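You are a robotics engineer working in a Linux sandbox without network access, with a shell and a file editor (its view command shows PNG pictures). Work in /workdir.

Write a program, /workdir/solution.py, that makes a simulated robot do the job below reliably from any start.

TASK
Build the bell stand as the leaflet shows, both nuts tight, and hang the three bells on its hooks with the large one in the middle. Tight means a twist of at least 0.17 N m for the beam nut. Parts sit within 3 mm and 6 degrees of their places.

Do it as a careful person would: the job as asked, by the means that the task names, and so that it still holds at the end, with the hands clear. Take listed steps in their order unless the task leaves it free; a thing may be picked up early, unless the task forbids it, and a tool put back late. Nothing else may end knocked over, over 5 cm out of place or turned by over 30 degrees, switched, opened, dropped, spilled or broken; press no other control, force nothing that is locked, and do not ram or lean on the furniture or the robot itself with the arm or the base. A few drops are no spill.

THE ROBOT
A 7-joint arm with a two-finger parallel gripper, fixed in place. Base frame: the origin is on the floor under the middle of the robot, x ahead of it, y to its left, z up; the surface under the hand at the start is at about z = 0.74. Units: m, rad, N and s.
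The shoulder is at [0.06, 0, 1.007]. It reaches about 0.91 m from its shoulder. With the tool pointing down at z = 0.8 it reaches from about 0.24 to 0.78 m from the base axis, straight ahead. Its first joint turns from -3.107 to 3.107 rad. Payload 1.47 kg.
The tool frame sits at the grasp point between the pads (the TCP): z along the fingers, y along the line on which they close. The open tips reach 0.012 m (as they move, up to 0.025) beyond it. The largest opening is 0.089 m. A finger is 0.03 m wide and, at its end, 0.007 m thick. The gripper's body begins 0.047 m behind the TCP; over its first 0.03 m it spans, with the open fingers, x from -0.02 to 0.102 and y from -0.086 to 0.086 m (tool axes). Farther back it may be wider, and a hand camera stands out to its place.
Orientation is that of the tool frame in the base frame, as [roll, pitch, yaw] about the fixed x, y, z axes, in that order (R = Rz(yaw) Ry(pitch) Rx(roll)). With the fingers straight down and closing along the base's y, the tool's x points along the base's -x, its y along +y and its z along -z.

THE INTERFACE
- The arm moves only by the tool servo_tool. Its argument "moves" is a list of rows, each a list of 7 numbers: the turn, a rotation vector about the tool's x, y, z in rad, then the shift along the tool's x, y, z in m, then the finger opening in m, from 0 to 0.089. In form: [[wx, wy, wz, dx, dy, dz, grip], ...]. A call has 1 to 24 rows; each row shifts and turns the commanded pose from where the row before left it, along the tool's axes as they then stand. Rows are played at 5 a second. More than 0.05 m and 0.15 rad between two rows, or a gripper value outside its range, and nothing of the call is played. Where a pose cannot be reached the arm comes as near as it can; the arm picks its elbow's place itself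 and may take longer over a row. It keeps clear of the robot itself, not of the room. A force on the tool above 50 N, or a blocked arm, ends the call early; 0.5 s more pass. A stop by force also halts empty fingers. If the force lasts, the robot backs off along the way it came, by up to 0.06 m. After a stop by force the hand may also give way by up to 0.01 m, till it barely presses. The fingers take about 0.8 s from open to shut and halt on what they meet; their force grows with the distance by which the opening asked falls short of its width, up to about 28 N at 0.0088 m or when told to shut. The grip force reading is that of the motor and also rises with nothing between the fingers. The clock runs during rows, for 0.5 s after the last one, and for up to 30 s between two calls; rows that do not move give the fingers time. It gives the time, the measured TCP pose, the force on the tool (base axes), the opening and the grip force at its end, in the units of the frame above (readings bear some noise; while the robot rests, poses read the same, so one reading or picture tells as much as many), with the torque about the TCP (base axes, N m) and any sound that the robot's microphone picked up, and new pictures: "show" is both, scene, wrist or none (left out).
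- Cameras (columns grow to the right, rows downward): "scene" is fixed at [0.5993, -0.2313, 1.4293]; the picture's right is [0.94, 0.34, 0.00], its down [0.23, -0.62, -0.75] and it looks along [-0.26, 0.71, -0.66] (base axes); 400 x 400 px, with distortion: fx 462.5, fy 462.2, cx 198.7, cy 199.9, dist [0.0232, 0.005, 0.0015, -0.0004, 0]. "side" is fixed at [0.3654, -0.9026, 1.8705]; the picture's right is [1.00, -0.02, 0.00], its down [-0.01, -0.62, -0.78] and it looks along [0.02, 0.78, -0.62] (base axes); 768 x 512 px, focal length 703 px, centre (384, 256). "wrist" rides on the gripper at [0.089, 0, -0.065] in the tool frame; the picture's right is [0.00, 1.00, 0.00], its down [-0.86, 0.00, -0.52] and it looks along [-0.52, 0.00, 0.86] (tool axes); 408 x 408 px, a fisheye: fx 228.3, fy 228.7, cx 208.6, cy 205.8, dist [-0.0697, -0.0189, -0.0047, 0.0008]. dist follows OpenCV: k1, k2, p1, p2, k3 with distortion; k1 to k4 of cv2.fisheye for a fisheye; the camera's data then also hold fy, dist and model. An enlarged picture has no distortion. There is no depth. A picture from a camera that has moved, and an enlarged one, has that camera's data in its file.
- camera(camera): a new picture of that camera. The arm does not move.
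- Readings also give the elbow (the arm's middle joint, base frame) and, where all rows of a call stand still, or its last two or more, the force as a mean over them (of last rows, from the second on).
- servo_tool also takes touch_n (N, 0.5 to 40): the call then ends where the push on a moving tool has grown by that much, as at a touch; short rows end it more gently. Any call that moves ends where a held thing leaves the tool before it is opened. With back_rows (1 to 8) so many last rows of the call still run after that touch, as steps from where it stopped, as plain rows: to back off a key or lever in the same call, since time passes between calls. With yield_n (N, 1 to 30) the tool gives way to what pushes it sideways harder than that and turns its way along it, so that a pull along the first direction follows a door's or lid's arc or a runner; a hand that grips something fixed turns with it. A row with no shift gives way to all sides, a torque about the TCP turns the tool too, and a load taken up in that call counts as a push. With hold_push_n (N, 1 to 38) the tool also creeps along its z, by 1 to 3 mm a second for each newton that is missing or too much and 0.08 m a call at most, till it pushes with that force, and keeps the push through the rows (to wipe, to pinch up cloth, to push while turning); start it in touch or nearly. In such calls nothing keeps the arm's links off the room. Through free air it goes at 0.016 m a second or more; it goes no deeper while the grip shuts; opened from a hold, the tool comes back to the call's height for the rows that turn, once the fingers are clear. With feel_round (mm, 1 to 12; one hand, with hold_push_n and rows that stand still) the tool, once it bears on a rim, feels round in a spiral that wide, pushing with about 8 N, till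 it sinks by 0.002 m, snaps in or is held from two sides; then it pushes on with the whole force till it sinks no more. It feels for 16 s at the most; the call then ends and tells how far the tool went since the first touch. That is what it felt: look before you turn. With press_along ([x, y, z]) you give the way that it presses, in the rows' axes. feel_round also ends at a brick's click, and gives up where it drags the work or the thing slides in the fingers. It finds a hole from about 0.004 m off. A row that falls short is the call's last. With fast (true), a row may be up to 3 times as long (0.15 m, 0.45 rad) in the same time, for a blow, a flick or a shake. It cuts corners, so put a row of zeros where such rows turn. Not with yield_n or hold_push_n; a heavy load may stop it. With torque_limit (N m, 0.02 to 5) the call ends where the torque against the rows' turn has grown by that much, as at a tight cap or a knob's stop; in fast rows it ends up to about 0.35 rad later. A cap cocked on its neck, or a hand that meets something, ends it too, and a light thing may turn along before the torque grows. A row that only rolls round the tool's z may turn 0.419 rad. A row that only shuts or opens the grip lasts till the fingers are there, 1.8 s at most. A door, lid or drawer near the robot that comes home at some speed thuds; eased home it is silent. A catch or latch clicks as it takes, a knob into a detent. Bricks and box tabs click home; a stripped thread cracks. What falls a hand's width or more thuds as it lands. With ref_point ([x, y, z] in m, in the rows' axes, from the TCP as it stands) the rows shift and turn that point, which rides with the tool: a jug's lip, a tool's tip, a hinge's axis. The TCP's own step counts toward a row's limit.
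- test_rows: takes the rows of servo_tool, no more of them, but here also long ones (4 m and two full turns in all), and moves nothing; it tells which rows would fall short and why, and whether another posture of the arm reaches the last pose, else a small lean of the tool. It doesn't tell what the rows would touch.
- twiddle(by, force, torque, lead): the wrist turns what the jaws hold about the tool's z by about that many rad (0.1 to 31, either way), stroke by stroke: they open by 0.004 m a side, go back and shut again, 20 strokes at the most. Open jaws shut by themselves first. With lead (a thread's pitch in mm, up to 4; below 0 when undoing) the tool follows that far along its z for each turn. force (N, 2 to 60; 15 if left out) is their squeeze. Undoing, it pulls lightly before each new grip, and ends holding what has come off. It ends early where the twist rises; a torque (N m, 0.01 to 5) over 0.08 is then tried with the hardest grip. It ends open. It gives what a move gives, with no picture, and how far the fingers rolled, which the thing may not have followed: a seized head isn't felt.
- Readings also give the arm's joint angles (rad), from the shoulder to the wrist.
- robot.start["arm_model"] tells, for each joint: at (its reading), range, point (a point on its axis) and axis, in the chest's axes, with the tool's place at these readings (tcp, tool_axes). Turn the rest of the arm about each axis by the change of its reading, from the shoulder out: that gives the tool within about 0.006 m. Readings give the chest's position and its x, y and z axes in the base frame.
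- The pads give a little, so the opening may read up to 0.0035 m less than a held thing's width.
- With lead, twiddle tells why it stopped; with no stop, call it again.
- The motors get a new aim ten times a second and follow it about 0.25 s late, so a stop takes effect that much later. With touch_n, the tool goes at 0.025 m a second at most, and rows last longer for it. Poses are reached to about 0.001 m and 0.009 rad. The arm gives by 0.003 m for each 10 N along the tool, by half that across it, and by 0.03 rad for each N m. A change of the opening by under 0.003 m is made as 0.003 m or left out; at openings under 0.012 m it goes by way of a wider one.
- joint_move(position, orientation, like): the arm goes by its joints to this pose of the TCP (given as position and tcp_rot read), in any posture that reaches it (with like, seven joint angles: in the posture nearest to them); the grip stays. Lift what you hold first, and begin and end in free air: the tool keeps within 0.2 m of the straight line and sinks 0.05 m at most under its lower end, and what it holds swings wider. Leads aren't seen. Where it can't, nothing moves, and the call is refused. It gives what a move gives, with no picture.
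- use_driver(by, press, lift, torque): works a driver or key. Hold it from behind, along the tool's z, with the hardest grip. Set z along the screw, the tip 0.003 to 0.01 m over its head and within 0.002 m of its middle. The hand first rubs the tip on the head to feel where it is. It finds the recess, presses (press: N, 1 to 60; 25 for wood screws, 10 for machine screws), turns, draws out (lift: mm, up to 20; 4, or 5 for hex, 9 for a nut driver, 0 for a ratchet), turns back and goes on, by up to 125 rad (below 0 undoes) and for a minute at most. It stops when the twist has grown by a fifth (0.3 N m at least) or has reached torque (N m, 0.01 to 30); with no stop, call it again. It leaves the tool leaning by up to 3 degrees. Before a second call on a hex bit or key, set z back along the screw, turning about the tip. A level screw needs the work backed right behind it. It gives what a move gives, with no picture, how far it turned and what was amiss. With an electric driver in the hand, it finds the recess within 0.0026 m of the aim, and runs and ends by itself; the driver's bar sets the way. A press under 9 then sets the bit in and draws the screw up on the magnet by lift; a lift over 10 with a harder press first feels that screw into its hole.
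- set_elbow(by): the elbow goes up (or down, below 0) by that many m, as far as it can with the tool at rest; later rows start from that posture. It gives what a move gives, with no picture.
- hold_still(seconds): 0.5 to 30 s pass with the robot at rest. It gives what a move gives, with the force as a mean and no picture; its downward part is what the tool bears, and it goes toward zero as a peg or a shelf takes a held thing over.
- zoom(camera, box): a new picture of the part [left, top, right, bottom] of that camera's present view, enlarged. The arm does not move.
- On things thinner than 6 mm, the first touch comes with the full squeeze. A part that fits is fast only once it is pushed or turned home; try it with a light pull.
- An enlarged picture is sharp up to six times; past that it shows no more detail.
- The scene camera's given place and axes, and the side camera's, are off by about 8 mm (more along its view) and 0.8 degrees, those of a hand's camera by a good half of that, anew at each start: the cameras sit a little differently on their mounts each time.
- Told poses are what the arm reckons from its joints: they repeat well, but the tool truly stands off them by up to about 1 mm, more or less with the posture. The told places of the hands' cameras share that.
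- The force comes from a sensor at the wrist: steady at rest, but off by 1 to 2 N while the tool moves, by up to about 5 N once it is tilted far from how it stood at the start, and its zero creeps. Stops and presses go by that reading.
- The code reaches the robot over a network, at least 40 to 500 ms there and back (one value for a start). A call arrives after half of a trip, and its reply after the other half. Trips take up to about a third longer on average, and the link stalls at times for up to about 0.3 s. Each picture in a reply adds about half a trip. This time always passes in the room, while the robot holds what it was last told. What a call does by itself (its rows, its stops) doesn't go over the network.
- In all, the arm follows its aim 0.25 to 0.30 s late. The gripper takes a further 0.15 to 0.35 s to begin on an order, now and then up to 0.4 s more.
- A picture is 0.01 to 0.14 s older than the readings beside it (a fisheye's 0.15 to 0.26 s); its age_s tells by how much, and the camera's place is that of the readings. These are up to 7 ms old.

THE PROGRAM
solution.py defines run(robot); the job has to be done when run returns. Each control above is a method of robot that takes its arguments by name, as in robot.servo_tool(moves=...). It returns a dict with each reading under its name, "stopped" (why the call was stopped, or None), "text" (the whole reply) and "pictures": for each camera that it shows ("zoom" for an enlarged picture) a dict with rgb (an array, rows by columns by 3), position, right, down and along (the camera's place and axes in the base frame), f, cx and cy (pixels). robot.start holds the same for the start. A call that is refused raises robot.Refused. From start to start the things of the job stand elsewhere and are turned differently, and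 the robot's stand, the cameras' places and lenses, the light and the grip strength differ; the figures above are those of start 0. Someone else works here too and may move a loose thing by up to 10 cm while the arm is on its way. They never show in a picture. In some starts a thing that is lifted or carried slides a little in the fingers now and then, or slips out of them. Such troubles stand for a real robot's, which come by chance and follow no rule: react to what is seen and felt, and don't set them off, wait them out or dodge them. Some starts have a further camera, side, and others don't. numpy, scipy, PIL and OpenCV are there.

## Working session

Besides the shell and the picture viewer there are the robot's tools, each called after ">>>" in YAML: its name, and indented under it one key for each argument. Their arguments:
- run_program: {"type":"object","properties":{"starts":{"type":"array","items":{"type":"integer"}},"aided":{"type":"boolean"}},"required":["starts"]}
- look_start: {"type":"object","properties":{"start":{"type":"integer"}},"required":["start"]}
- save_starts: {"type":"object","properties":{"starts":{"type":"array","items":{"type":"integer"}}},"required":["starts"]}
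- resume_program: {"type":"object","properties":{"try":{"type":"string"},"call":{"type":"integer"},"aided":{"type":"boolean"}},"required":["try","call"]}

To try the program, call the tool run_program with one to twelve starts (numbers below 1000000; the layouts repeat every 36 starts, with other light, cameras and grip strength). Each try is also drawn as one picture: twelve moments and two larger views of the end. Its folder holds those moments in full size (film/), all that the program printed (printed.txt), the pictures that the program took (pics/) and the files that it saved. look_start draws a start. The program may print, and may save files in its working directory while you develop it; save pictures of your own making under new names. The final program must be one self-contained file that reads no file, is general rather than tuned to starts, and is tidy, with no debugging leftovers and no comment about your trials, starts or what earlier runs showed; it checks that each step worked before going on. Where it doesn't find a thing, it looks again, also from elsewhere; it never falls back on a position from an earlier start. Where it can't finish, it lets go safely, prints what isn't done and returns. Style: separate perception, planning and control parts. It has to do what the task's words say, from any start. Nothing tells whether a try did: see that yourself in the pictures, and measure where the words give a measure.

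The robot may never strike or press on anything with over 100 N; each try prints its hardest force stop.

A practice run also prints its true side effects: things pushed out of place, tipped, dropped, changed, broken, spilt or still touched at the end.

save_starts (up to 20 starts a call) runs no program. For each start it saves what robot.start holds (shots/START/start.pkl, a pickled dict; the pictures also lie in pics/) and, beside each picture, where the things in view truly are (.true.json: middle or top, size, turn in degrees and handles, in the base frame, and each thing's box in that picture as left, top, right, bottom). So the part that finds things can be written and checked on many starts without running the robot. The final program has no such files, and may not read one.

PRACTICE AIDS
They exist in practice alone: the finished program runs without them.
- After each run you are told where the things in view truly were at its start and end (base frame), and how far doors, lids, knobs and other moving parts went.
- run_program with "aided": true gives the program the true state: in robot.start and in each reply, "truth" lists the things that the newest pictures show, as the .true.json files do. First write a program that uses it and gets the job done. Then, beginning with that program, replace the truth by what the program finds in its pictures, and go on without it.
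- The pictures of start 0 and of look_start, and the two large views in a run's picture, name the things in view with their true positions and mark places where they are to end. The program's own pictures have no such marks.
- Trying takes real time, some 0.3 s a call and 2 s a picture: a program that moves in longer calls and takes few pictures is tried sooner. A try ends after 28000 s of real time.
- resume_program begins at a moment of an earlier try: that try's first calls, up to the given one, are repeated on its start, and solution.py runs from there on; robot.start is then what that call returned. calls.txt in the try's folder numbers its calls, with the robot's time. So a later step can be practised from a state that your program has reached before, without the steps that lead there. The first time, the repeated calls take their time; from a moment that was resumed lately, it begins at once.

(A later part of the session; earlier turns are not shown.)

View /workdir/tmp/a.png

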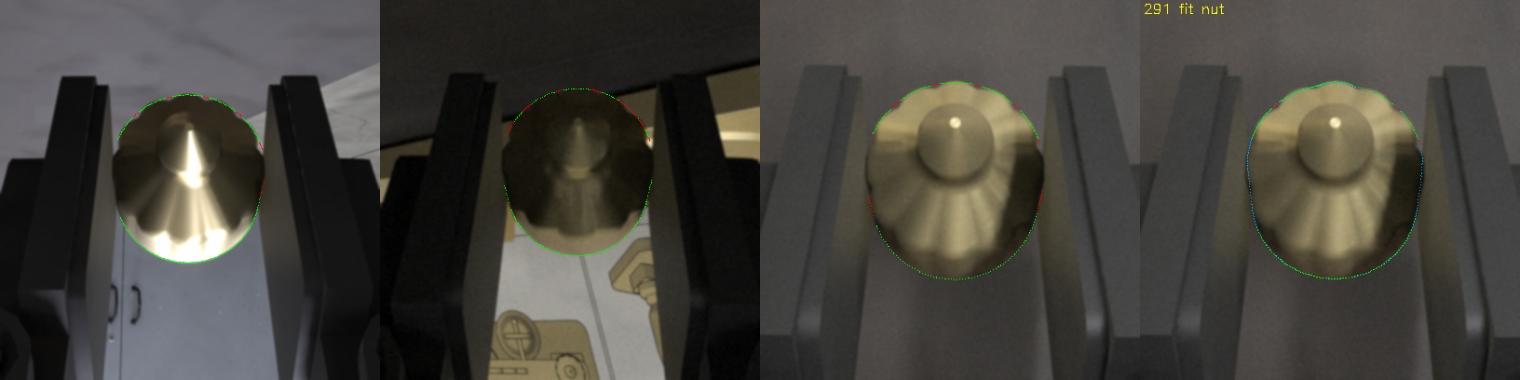

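```bash
cd /workdir && wc -l src/*.py && cat src/10_head.py src/20_models.py
```

```text
   113 src/10_head.py
   336 src/20_models.py
   747 src/30_perception.py
   537 src/40_planning.py
   108 src/50_control.py
   376 src/60_job.py
   125 src/90_dev.py
  2342 total
"""Build the brass bell stand and hang its three bells.

The program has five parts:
  models      the shapes of the parts, the leaflet and the hand
  perception  finds the parts in the hand camera's pictures and calibrates that camera
  planning    chooses grasps, places and paths that are in reach and clear
  control     moves the arm and the fingers
  job         the leaflet's steps, each checked before the next one begins

Poses are 4 x 4 matrices in the base frame. Units are m, rad and N unless marked as mm.
"""
import functools
import itertools
from collections import namedtuple

import cv2
import numpy as np
from scipy.ndimage import maximum_filter1d
from scipy.optimize import least_squares
from scipy.spatial import ConvexHull, cKDTree
from scipy.spatial.transform import Rotation

MM = 1e-3
DEG = np.pi / 180
X, Y, Z = np.eye(3)


class Trouble(Exception):
    """A step did not work out; it may be tried again."""


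def frame(rotation=None, origin=(0, 0, 0)):
    pose = np.eye(4)
    if rotation is not None:
        pose[:3, :3] = rotation
    pose[:3, 3] = origin
    return pose


def shift(offset):
    return frame(None, offset)


def spin(rotvec, about=(0, 0, 0)):
    """The turn by a rotation vector about a point."""
    rotation = Rotation.from_rotvec(rotvec).as_matrix()
    return frame(rotation, about - rotation @ about)


def inverse(pose):
    return frame(pose[:3, :3].T, -pose[:3, :3].T @ pose[:3, 3])


def apply(pose, points):
    return np.asarray(points) @ pose[:3, :3].T + pose[:3, 3]


def unit(vector):
    return vector / np.linalg.norm(vector)


def heading(angle):
    return np.array([np.cos(angle), np.sin(angle), 0.0])


def azimuth(vector):
    return np.arctan2(vector[1], vector[0])


def wrap(angle):
    return (angle + np.pi) % (2 * np.pi) - np.pi


def angle_between(a, b):
    return np.arctan2(np.linalg.norm(np.cross(a, b)), a @ b)


def turn_between(a, b):
    """The rotation vector, in base axes, that turns pose a's axes into pose b's."""
    return Rotation.from_matrix(b[:3, :3] @ a[:3, :3].T).as_rotvec()


def tipped(pose, tip):
    """A pose turned about its origin till its z is so far from the vertical."""
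    hinge = unit(np.cross(Z, pose[:3, 2]) + 1e-9 * X)
    return spin((tip - angle_between(Z, pose[:3, 2])) * hinge, pose[:3, 3]) @ pose


def near(a, b, distance, angle):
    return (np.linalg.norm(b[:3, 3] - a[:3, 3]) < distance
            and np.linalg.norm(turn_between(a, b)) < angle)


def blend(a, b, share):
    """The pose so far along the straight way from a to b."""
    origin = a[:3, 3]
    return shift(share * (b[:3, 3] - origin)) @ spin(share * turn_between(a, b), origin) @ a


def straight_way(stops, pace, turn):
    """Poses on straight ways from stop to stop, no more than pace and turn apart."""
    yield stops[0]
    for a, b in zip(stops, stops[1:]):
        count = int(max(np.linalg.norm(b[:3, 3] - a[:3, 3]) / pace,
                        np.linalg.norm(turn_between(a, b)) / turn)) + 1
        for k in range(1, count + 1):
            yield blend(a, b, k / count)


def hand_pose(point, bearing, lean=0.0):
    """The tool at a point, fingers down, its x on a bearing, the fingers then leant toward that."""
    ahead = heading(bearing)
    return frame(np.column_stack([ahead, np.cross(-Z, ahead), -Z]), point) @ spin(lean * Y)
# ======================================================================================
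# Models
# ======================================================================================

ROD_OFFSET, ROD_TOP, PLATE_TOP, BLOCK_TOP = 95 * MM, 146 * MM, 12 * MM, 24 * MM
PLATE_HALVES = np.array([118, 39]) * MM
PILLAR_HEIGHT, BEAM_HEIGHT = 104 * MM, 10 * MM
HOOK_SPACING = 55 * MM
THREAD, PITCH = 6.3 * MM, 1 * MM  # how far a nut runs down its rod, and how far in a turn
RING_RADIUS, WIRE_RADIUS = 10.9 * MM, 2 * MM
RING_HEIGHT = {"small bell": 47.3 * MM, "large bell": 57.9 * MM}
BELLS = tuple(RING_HEIGHT)
KIT = {"base": 1, "pillar": 2, "beam": 1, "nut": 2, "small bell": 2, "large bell": 1}


def lathe(profile, x=0.0, sides=32):
    """Convex slices of a turned part with a (radius, height) profile."""
    a = np.linspace(0, 2 * np.pi, sides, endpoint=False)
    rings = [np.column_stack([x + r * np.cos(a), r * np.sin(a), np.full(sides, z)])
             for r, z in profile]
    return [np.vstack(pair) for pair in zip(rings, rings[1:])]


def slab(half_x, half_y, corner, bottom, top, x=0.0):
    """A flat bar with rounded corners."""
    a = np.linspace(0, np.pi / 2, 6)
    arc = np.column_stack([half_x - corner * (1 - np.cos(a)), half_y - corner * (1 - np.sin(a))])
    rim = np.vstack([arc * signs for signs in itertools.product((1, -1), repeat=2)]) + (x, 0)
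    return [np.vstack([np.column_stack([rim, np.full(len(rim), z)]) for z in (bottom, top)])]


def wire(path, side, closed=False):
    """Round wire along a path that lies square to the direction side."""
    path = np.array(path, float)
    along = np.roll(path, -1, 0) - np.roll(path, 1, 0) if closed else np.gradient(path, axis=0)
    a = np.linspace(0, 2 * np.pi, 14, endpoint=False)[:, None]
    rings = [p + WIRE_RADIUS / MM * (np.cos(a) * side + np.sin(a) * np.cross(unit(d), side))
             for p, d in zip(path, along)]
    return [np.vstack(pair) for pair in zip(rings, rings[1:] + (rings[:1] if closed else []))]


def ball(centre, radius, count=60):
    k = np.arange(count) + 0.5
    z, a = 1 - 2 * k / count, k * np.pi * (3 - 5 ** 0.5)
    r = np.sqrt(1 - z * z)
    return [centre + radius * np.column_stack([r * np.cos(a), r * np.sin(a), z])]


def crest(outline):
    """A piece of the beam's crest with an (x, z) outline."""
    return [np.array([(x, y, z) for x, z in outline for y in (-2.1, 2.1)])]


def base_pieces():
    """Of the plate only the top is modelled: its dark sides do not show against the table."""
    pieces = slab(*PLATE_HALVES / MM, 10, PLATE_TOP / MM - 0.2, PLATE_TOP / MM)
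    pieces += lathe([(28, 12), (28, 13.5), (4, 20)])
    for x in (-ROD_OFFSET / MM, ROD_OFFSET / MM):
        pieces += slab(14, 14, 0.5, PLATE_TOP / MM, BLOCK_TOP / MM, x)
        pieces += lathe([(2.9, z) for z in np.linspace(24, 144.5, 5)] + [(1.8, 146)], x, 16)
    return pieces


def beam_pieces():
    pieces = [piece for x in (-73, 0, 73) for piece in slab(37, 8.9, 6.2, 0, 9.7, x)]
    pieces += slab(80, 8.9, 0.1, 0, 9.7) + crest([(-7.2, 34.3), (7.2, 34.3), (0, 43.9)])
    a = np.linspace(0, np.pi, 13)
    for x, z, r in [(0, 21, 15), (22, 12.9, 11), (38, 12.5, 8.3), (49.7, 11.5, 6.7)]:
        for centre in {x, -x}:
            arc = list(zip(centre + r * np.cos(a), z + r * np.sin(a)))
            pieces += crest(arc + [(centre - r, 9.7), (centre + r, 9.7)])
    hook = [(-9, 6.5), (-23.2, 2.9), (-31, 2.8), (-35.7, 5.7), (-38.5, 7.9)]
    for x in (-HOOK_SPACING / MM, 0, HOOK_SPACING / MM):
        pieces += wire([(x, y, z) for y, z in hook], X) + ball(np.array([x, *hook[-1]]), 2.7)
    return pieces


def bell(profile, kind):
    a = np.linspace(0, 2 * np.pi, 24, endpoint=False)
    ring = RING_RADIUS * np.column_stack([np.cos(a), 0 * a, np.sin(a)]) + RING_HEIGHT[kind] * Z
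    rests = [(0, 0, 180, 15), (106, 90, 360, 15), (105, 45, 360, 15), (105, -45, 360, 15),
             (100, 0, 360, 15)]
    leans = [(tip, 45, 360, 20) for tip in (20, 45, 80, 125)]
    return Shape(lathe(profile), rests, leans, wire(ring / MM, Y, closed=True))


def surface_points(pieces, spacing=3.5 * MM):
    """Evenly spread points on a set of convex pieces."""
    points = []
    for piece in pieces:
        triangles = piece[ConvexHull(piece).simplices]
        steps = np.ceil(np.linalg.norm(np.ptp(triangles, axis=1), axis=1) / spacing).astype(int)
        for n in np.unique(steps):
            mix = np.array([(i, j, n - i - j) for i in range(n + 1) for j in range(n + 1 - i)]) / n
            points.append((mix @ triangles[steps == n]).reshape(-1, 3))
    points = np.vstack(points)
    outermost_first = points[np.argsort(-np.linalg.norm(points - points.mean(0), axis=1))]
    cells = np.round(outermost_first / spacing).astype(int)
    return outermost_first[np.unique(cells, axis=0, return_index=True)[1]]


class Shape:
    """A part as a union of convex pieces (in mm), with z up when it stands.

    rests lists the ways it can lie on a table: (tip angle about y, roll about its own z
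    before that, the turn about the vertical after which it looks the same, search step);
    leans are those in which it needs a prop. The pieces of its head also show in front of its
    body. Below the height skirt it has sides that are left out of the pieces.
    """

    def __init__(self, body, rests, leans=(), head=(), skirt=-1.0, points=None):
        pieces = self.pieces = [*body, *head]
        self.vertices, self.skirt = np.vstack(pieces) * MM, skirt
        ends = np.cumsum([0] + [len(piece) for piece in pieces])
        self.spans, self.head_start = list(zip(ends, ends[1:])), ends[len(body)]
        self.points = surface_points([piece * MM for piece in pieces]) if points is None else points
        self.centre = (self.vertices.min(0) + self.vertices.max(0)) / 2
        self.turned, self.tips = rests[0][2] == 1, [rest[0] * DEG for rest in rests]
        self.rests, self.leans = (list(self.poses(ways)) for ways in (rests, leans))

    def poses(self, ways):
        for tip, roll, period, step in ways:
            pose = spin(tip * DEG * Y) @ spin(roll * DEG * Z)
            drop = apply(pose, self.vertices)[:, 2].min() if tip else 0.0
            pose = shift(-apply(pose, self.centre) * (1, 1, 0) - drop * Z) @ pose
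            yield from (spin(a * DEG * Z) @ pose for a in range(0, period, step))


SHAPES = {
    "base": Shape(base_pieces(), [(0, 0, 180, 4)], skirt=PLATE_TOP + 0.1 * MM),
    "beam": Shape(beam_pieces(), [(0, 0, 360, 4), (90, -90, 360, 5), (138, 90, 360, 5)]),
    "pillar": Shape(lathe([(13.5, 0), (13.5, 5), (9, 9), (9.5, 11), (6.8, 15), (10.4, 24),
                           (10.4, 54), (6.7, 84.5), (8.9, 90), (6.4, 93.3), (9.5, 99.6), (9.5, 104)]),
                    [(0, 0, 1, 1), (92.3, 0, 360, 8)],
                    [(14, 0, 360, 45), (28, 0, 360, 20), (50, 0, 360, 12), (72, 0, 360, 10)]),
    "nut": Shape(lathe([(9, 0), (9, 3), (12.5, 5.3), (12.3, 17), (8.9, 20.4), (4.3, 23.9)]),
                 [(0, 0, 1, 1), (92, 0, 360, 12), (123, 0, 360, 12), (57, 0, 360, 15)],
                 [(28, 0, 360, 30), (150, 0, 360, 30)],
                 lathe([(4.3, 23.9), (4.8, 28.3), (0.5, 34)])),
    "small bell": bell([(20, 0), (20, 3), (16, 6.5), (13.2, 26.3), (11.6, 31), (10.3, 32.8),
                        (5, 35.5)], "small bell"),
    "large bell": bell([(26, 0), (26, 3), (21.3, 8.5), (17.2, 34.1), (14.9, 41), (13, 43.2),
                        (6, 46.1)], "large bell"),
}


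class Part:
    """One thing of the kit: loose, held, or in its seat on the stand."""

    def __init__(self, kind, pose, shape=None, members=None):
        self.kind, self.pose, self.shape = kind, pose, shape or SHAPES[kind]
        self.members = members or [self]
        self.seat, self.tight = None, False

    @property
    def centre(self):
        return apply(self.pose, self.shape.centre)

    @property
    def points(self):
        return apply(self.pose, self.shape.points)

    @property
    def upright(self):
        return self.pose[2, 2] > np.cos(20 * DEG)

    @property
    def bottom(self):
        """The height at which it rests."""
        level = self.pose[2, 2] > np.cos(2 * DEG)
        return self.pose[2, 3] if level else apply(self.pose, self.shape.vertices)[:, 2].min()


class Solid:
    """A convex body, as the planes of its faces."""

    def __init__(self, corners):
        planes = np.unique(ConvexHull(corners).equations.round(6), axis=0)
        self.normals, self.offsets = planes[:, :3], planes[:, 3]

    def distance(self, points):
        """A lower bound of each point's distance from the body."""
        return (points @ self.normals.T + self.offsets).max(-1)

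    def hides(self, eye, points):
        """Whether the body is in the line of sight from the eye to each point."""
        start, rate = self.normals @ eye + self.offsets, (points - eye) @ self.normals.T
        with np.errstate(divide="ignore", invalid="ignore"):
            crossing = -start / rate
        enter = np.where(rate < 0, crossing, 0).max(1).clip(0)
        leave = np.where(rate >= 0, crossing, 1).min(1).clip(None, 1)
        return enter < leave


LEAFLET_WIDTH, LEAFLET_DEPTH, LEAFLET_HEIGHT, LEAFLET_LEAN = 0.42, 0.193, 0.265, 0.14


def leaflet_solid(pose, margin=0.0):
    """The propped-up leaflet. Its frame is at the middle of its front edge, x toward the back."""
    side = [(-margin, 0), (LEAFLET_LEAN - margin, LEAFLET_HEIGHT + margin),
            (LEAFLET_DEPTH + margin, LEAFLET_HEIGHT + margin), (LEAFLET_DEPTH + margin, 0)]
    half = LEAFLET_WIDTH / 2 + margin
    return Solid(apply(pose, [(x, y, z) for x, z in side for y in (-half, half)]))


OPEN = 0.089


def fingertip(opening):
    """How far the fingers reach beyond the TCP; their links swing as they close."""
    return np.sqrt(0.055 ** 2 - (0.0355 - (OPEN - opening) / 2) ** 2) - 0.030


def hand_boxes(opening):
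    """Boxes round the hand in the tool frame, as (box, low or high corner, axis)."""
    tip, y = fingertip(opening) / MM, opening / 2 / MM
    finger = [[(-15, y, tip - 37), (15, y + 7, tip)],
              [(-15, y + 2, tip - 37), (15, y + 12.5, tip - 10)],
              [(-16, y + 3, tip - 50), (16, y + 22, tip - 32)],
              [(-16, y + 3, tip - 68), (16, y + 36, tip - 46)],
              [(-8, 30, -88), (8, min(y + 50, 87), tip - 55)]]
    other = [[(x0, -y1, z0), (x1, -y0, z1)] for (x0, y0, z0), (x1, y1, z1) in finger]
    body = [[(-25, -52, -85), (25, 52, -47)], [(-38, -52, -155), (38, 52, -85)],
            [(-56, -18, -120), (-30, 18, -68)]]
    camera = [[(30, -7, -125), (75, 7, -80)], [(64, -18, -98), (112, 18, -50)]]
    return np.array(finger + other + body + camera) * MM


def box_corners(boxes):
    return np.stack([boxes[:, pick, (0, 1, 2)] for pick in itertools.product((0, 1), repeat=3)], 1)


@functools.lru_cache(None)
def hand_points(opening):
    """Points over the hand, with the corners of the fingertips first."""
    corners = box_corners(hand_boxes(opening))
    return np.vstack([corners[0], corners[5], *corners, surface_points(corners, 15 * MM)])


Seat = namedtuple("Seat", "name kind x")
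STEPS = [[Seat("first pillar", "pillar", -ROD_OFFSET), Seat("second pillar", "pillar", ROD_OFFSET)],
         [Seat("beam", "beam", 0.0)],
         [Seat("first nut", "nut", -ROD_OFFSET), Seat("second nut", "nut", ROD_OFFSET)],
         [Seat("large bell", "large bell", 0.0), Seat("first small bell", "small bell", -HOOK_SPACING),
          Seat("second small bell", "small bell", HOOK_SPACING)]]
SEAT_HEIGHT = {"pillar": BLOCK_TOP, "beam": BLOCK_TOP + PILLAR_HEIGHT,
               "nut": BLOCK_TOP + PILLAR_HEIGHT + BEAM_HEIGHT}
RING_PATH = np.array([(0, -88, 8), (0, -37, 8), (0, -27, 3), (0, -27, -3.5)]) * MM  # beam's frame


class Scene:
    """What is known of the table and of the things on it and in the hand."""

    def __init__(self):
        self.table = 0.74
        self.leaflet = self.wall = None  # their poses
        self.ground = None  # a Solid over that part of the table where things have stood
        self.parts = []
        self.held = self.grip = None  # the part in the hand, and its pose in the tool frame

    def first(self, kind):
        return next((part for part in self.parts if part.kind == kind), None)

    def in_seat(self, seat):
        return next((part for part in self.parts if part.seat == seat), None)

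    def stand(self):
        return [part for part in self.parts if part.seat or part.kind == "base"]

    def loose(self):
        return [part for part in self.parts if part not in self.stand() and part is not self.held]

    def besides(self, part):
        return [other for other in self.parts if other not in part.members]

    def missing(self):
        return [kind for kind in KIT if sum(part.kind == kind for part in self.parts) < KIT[kind]]

    def open_seats(self):
        """The empty seats of the first step that is not done."""
        steps = ([seat for seat in step if not self.in_seat(seat)] for step in STEPS)
        return next((seats for seats in steps if seats), [])

    def slack_nuts(self):
        return [part for part in self.stand() if part.kind == "nut" and not part.tight]

    def undone(self):
        return ([f"tightening the {nut.seat.name}" for nut in self.slack_nuts()]
                + [f"the {seat.name}" for seat in itertools.chain(*STEPS) if not self.in_seat(seat)])

    def whole_stand(self):
        """The base and all that is built on it, as one part."""
        base, members = self.first("base"), self.stand()
        placed = [(inverse(base.pose) @ part.pose, part.shape) for part in members]
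        pieces = [apply(pose, piece * MM) / MM for pose, shape in placed for piece in shape.pieces]
        points = np.vstack([apply(pose, shape.points) for pose, shape in placed])
        shape = Shape(pieces, [(0, 0, 360, 3)], skirt=base.shape.skirt, points=points)
        return Part("base", base.pose, shape, members)

    def move_base(self, pose):
        """Set the base's pose; what is built on it goes along."""
        change = pose @ inverse(self.first("base").pose)
        for part in self.stand():
            part.pose = change @ part.pose

    def mark_ground(self):
        corners = [(x, y * LEAFLET_WIDTH / 2, 0) for x in (0, LEAFLET_DEPTH) for y in (-1, 1)]
        points = np.vstack([apply(self.leaflet, corners)] + [part.points for part in self.parts])
        self.ground = Solid(np.vstack([points * (1, 1, 0), points * (1, 1, 0) + 2 * Z]))

    def landing_spots(self, kind, middle, radius):
        """The points round a place on which a thing may have come to rest."""
        steps = np.arange(-radius, radius, 4 * MM)
        spots = np.array([(x, y, self.table) for x in steps for y in steps if np.hypot(x, y) < radius])
        spots += middle * (1, 1, 0)
        if kind != "base":
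            local = apply(inverse(self.first("base").pose), spots)
            outside = (np.abs(local[:, :2]) - PLATE_HALVES).max(1)
            spots[:, 2] += PLATE_TOP * np.clip(0.5 - outside / 0.02, 0, 1)
        if kind == "nut" and self.first("beam") in self.stand():
            ledge = [(x, 0, BEAM_HEIGHT) for x in np.arange(-110, 110, 3) * MM if abs(x) > 0.06]
            spots = np.vstack([spots, apply(self.first("beam").pose, ledge)])
        return spots

    def seat_pose(self, seat):
        """A part's pose in a seat, but for any turn about its own z."""
        if seat.kind in BELLS:
            ring = RING_PATH[-1] + seat.x * X
            return self.first("beam").pose @ shift(ring - RING_HEIGHT[seat.kind] * Z)
        return self.first("base").pose @ shift([seat.x, 0, SEAT_HEIGHT[seat.kind]])

    def way_in(self, seat):
        """The offsets from a seat through which its part comes in, from free air on."""
        if seat.kind in BELLS:
            return (RING_PATH - RING_PATH[-1]) @ self.first("beam").pose[:3, :3].T
        return np.outer([ROD_TOP - SEAT_HEIGHT[seat.kind] + 12 * MM, 0], Z)
```

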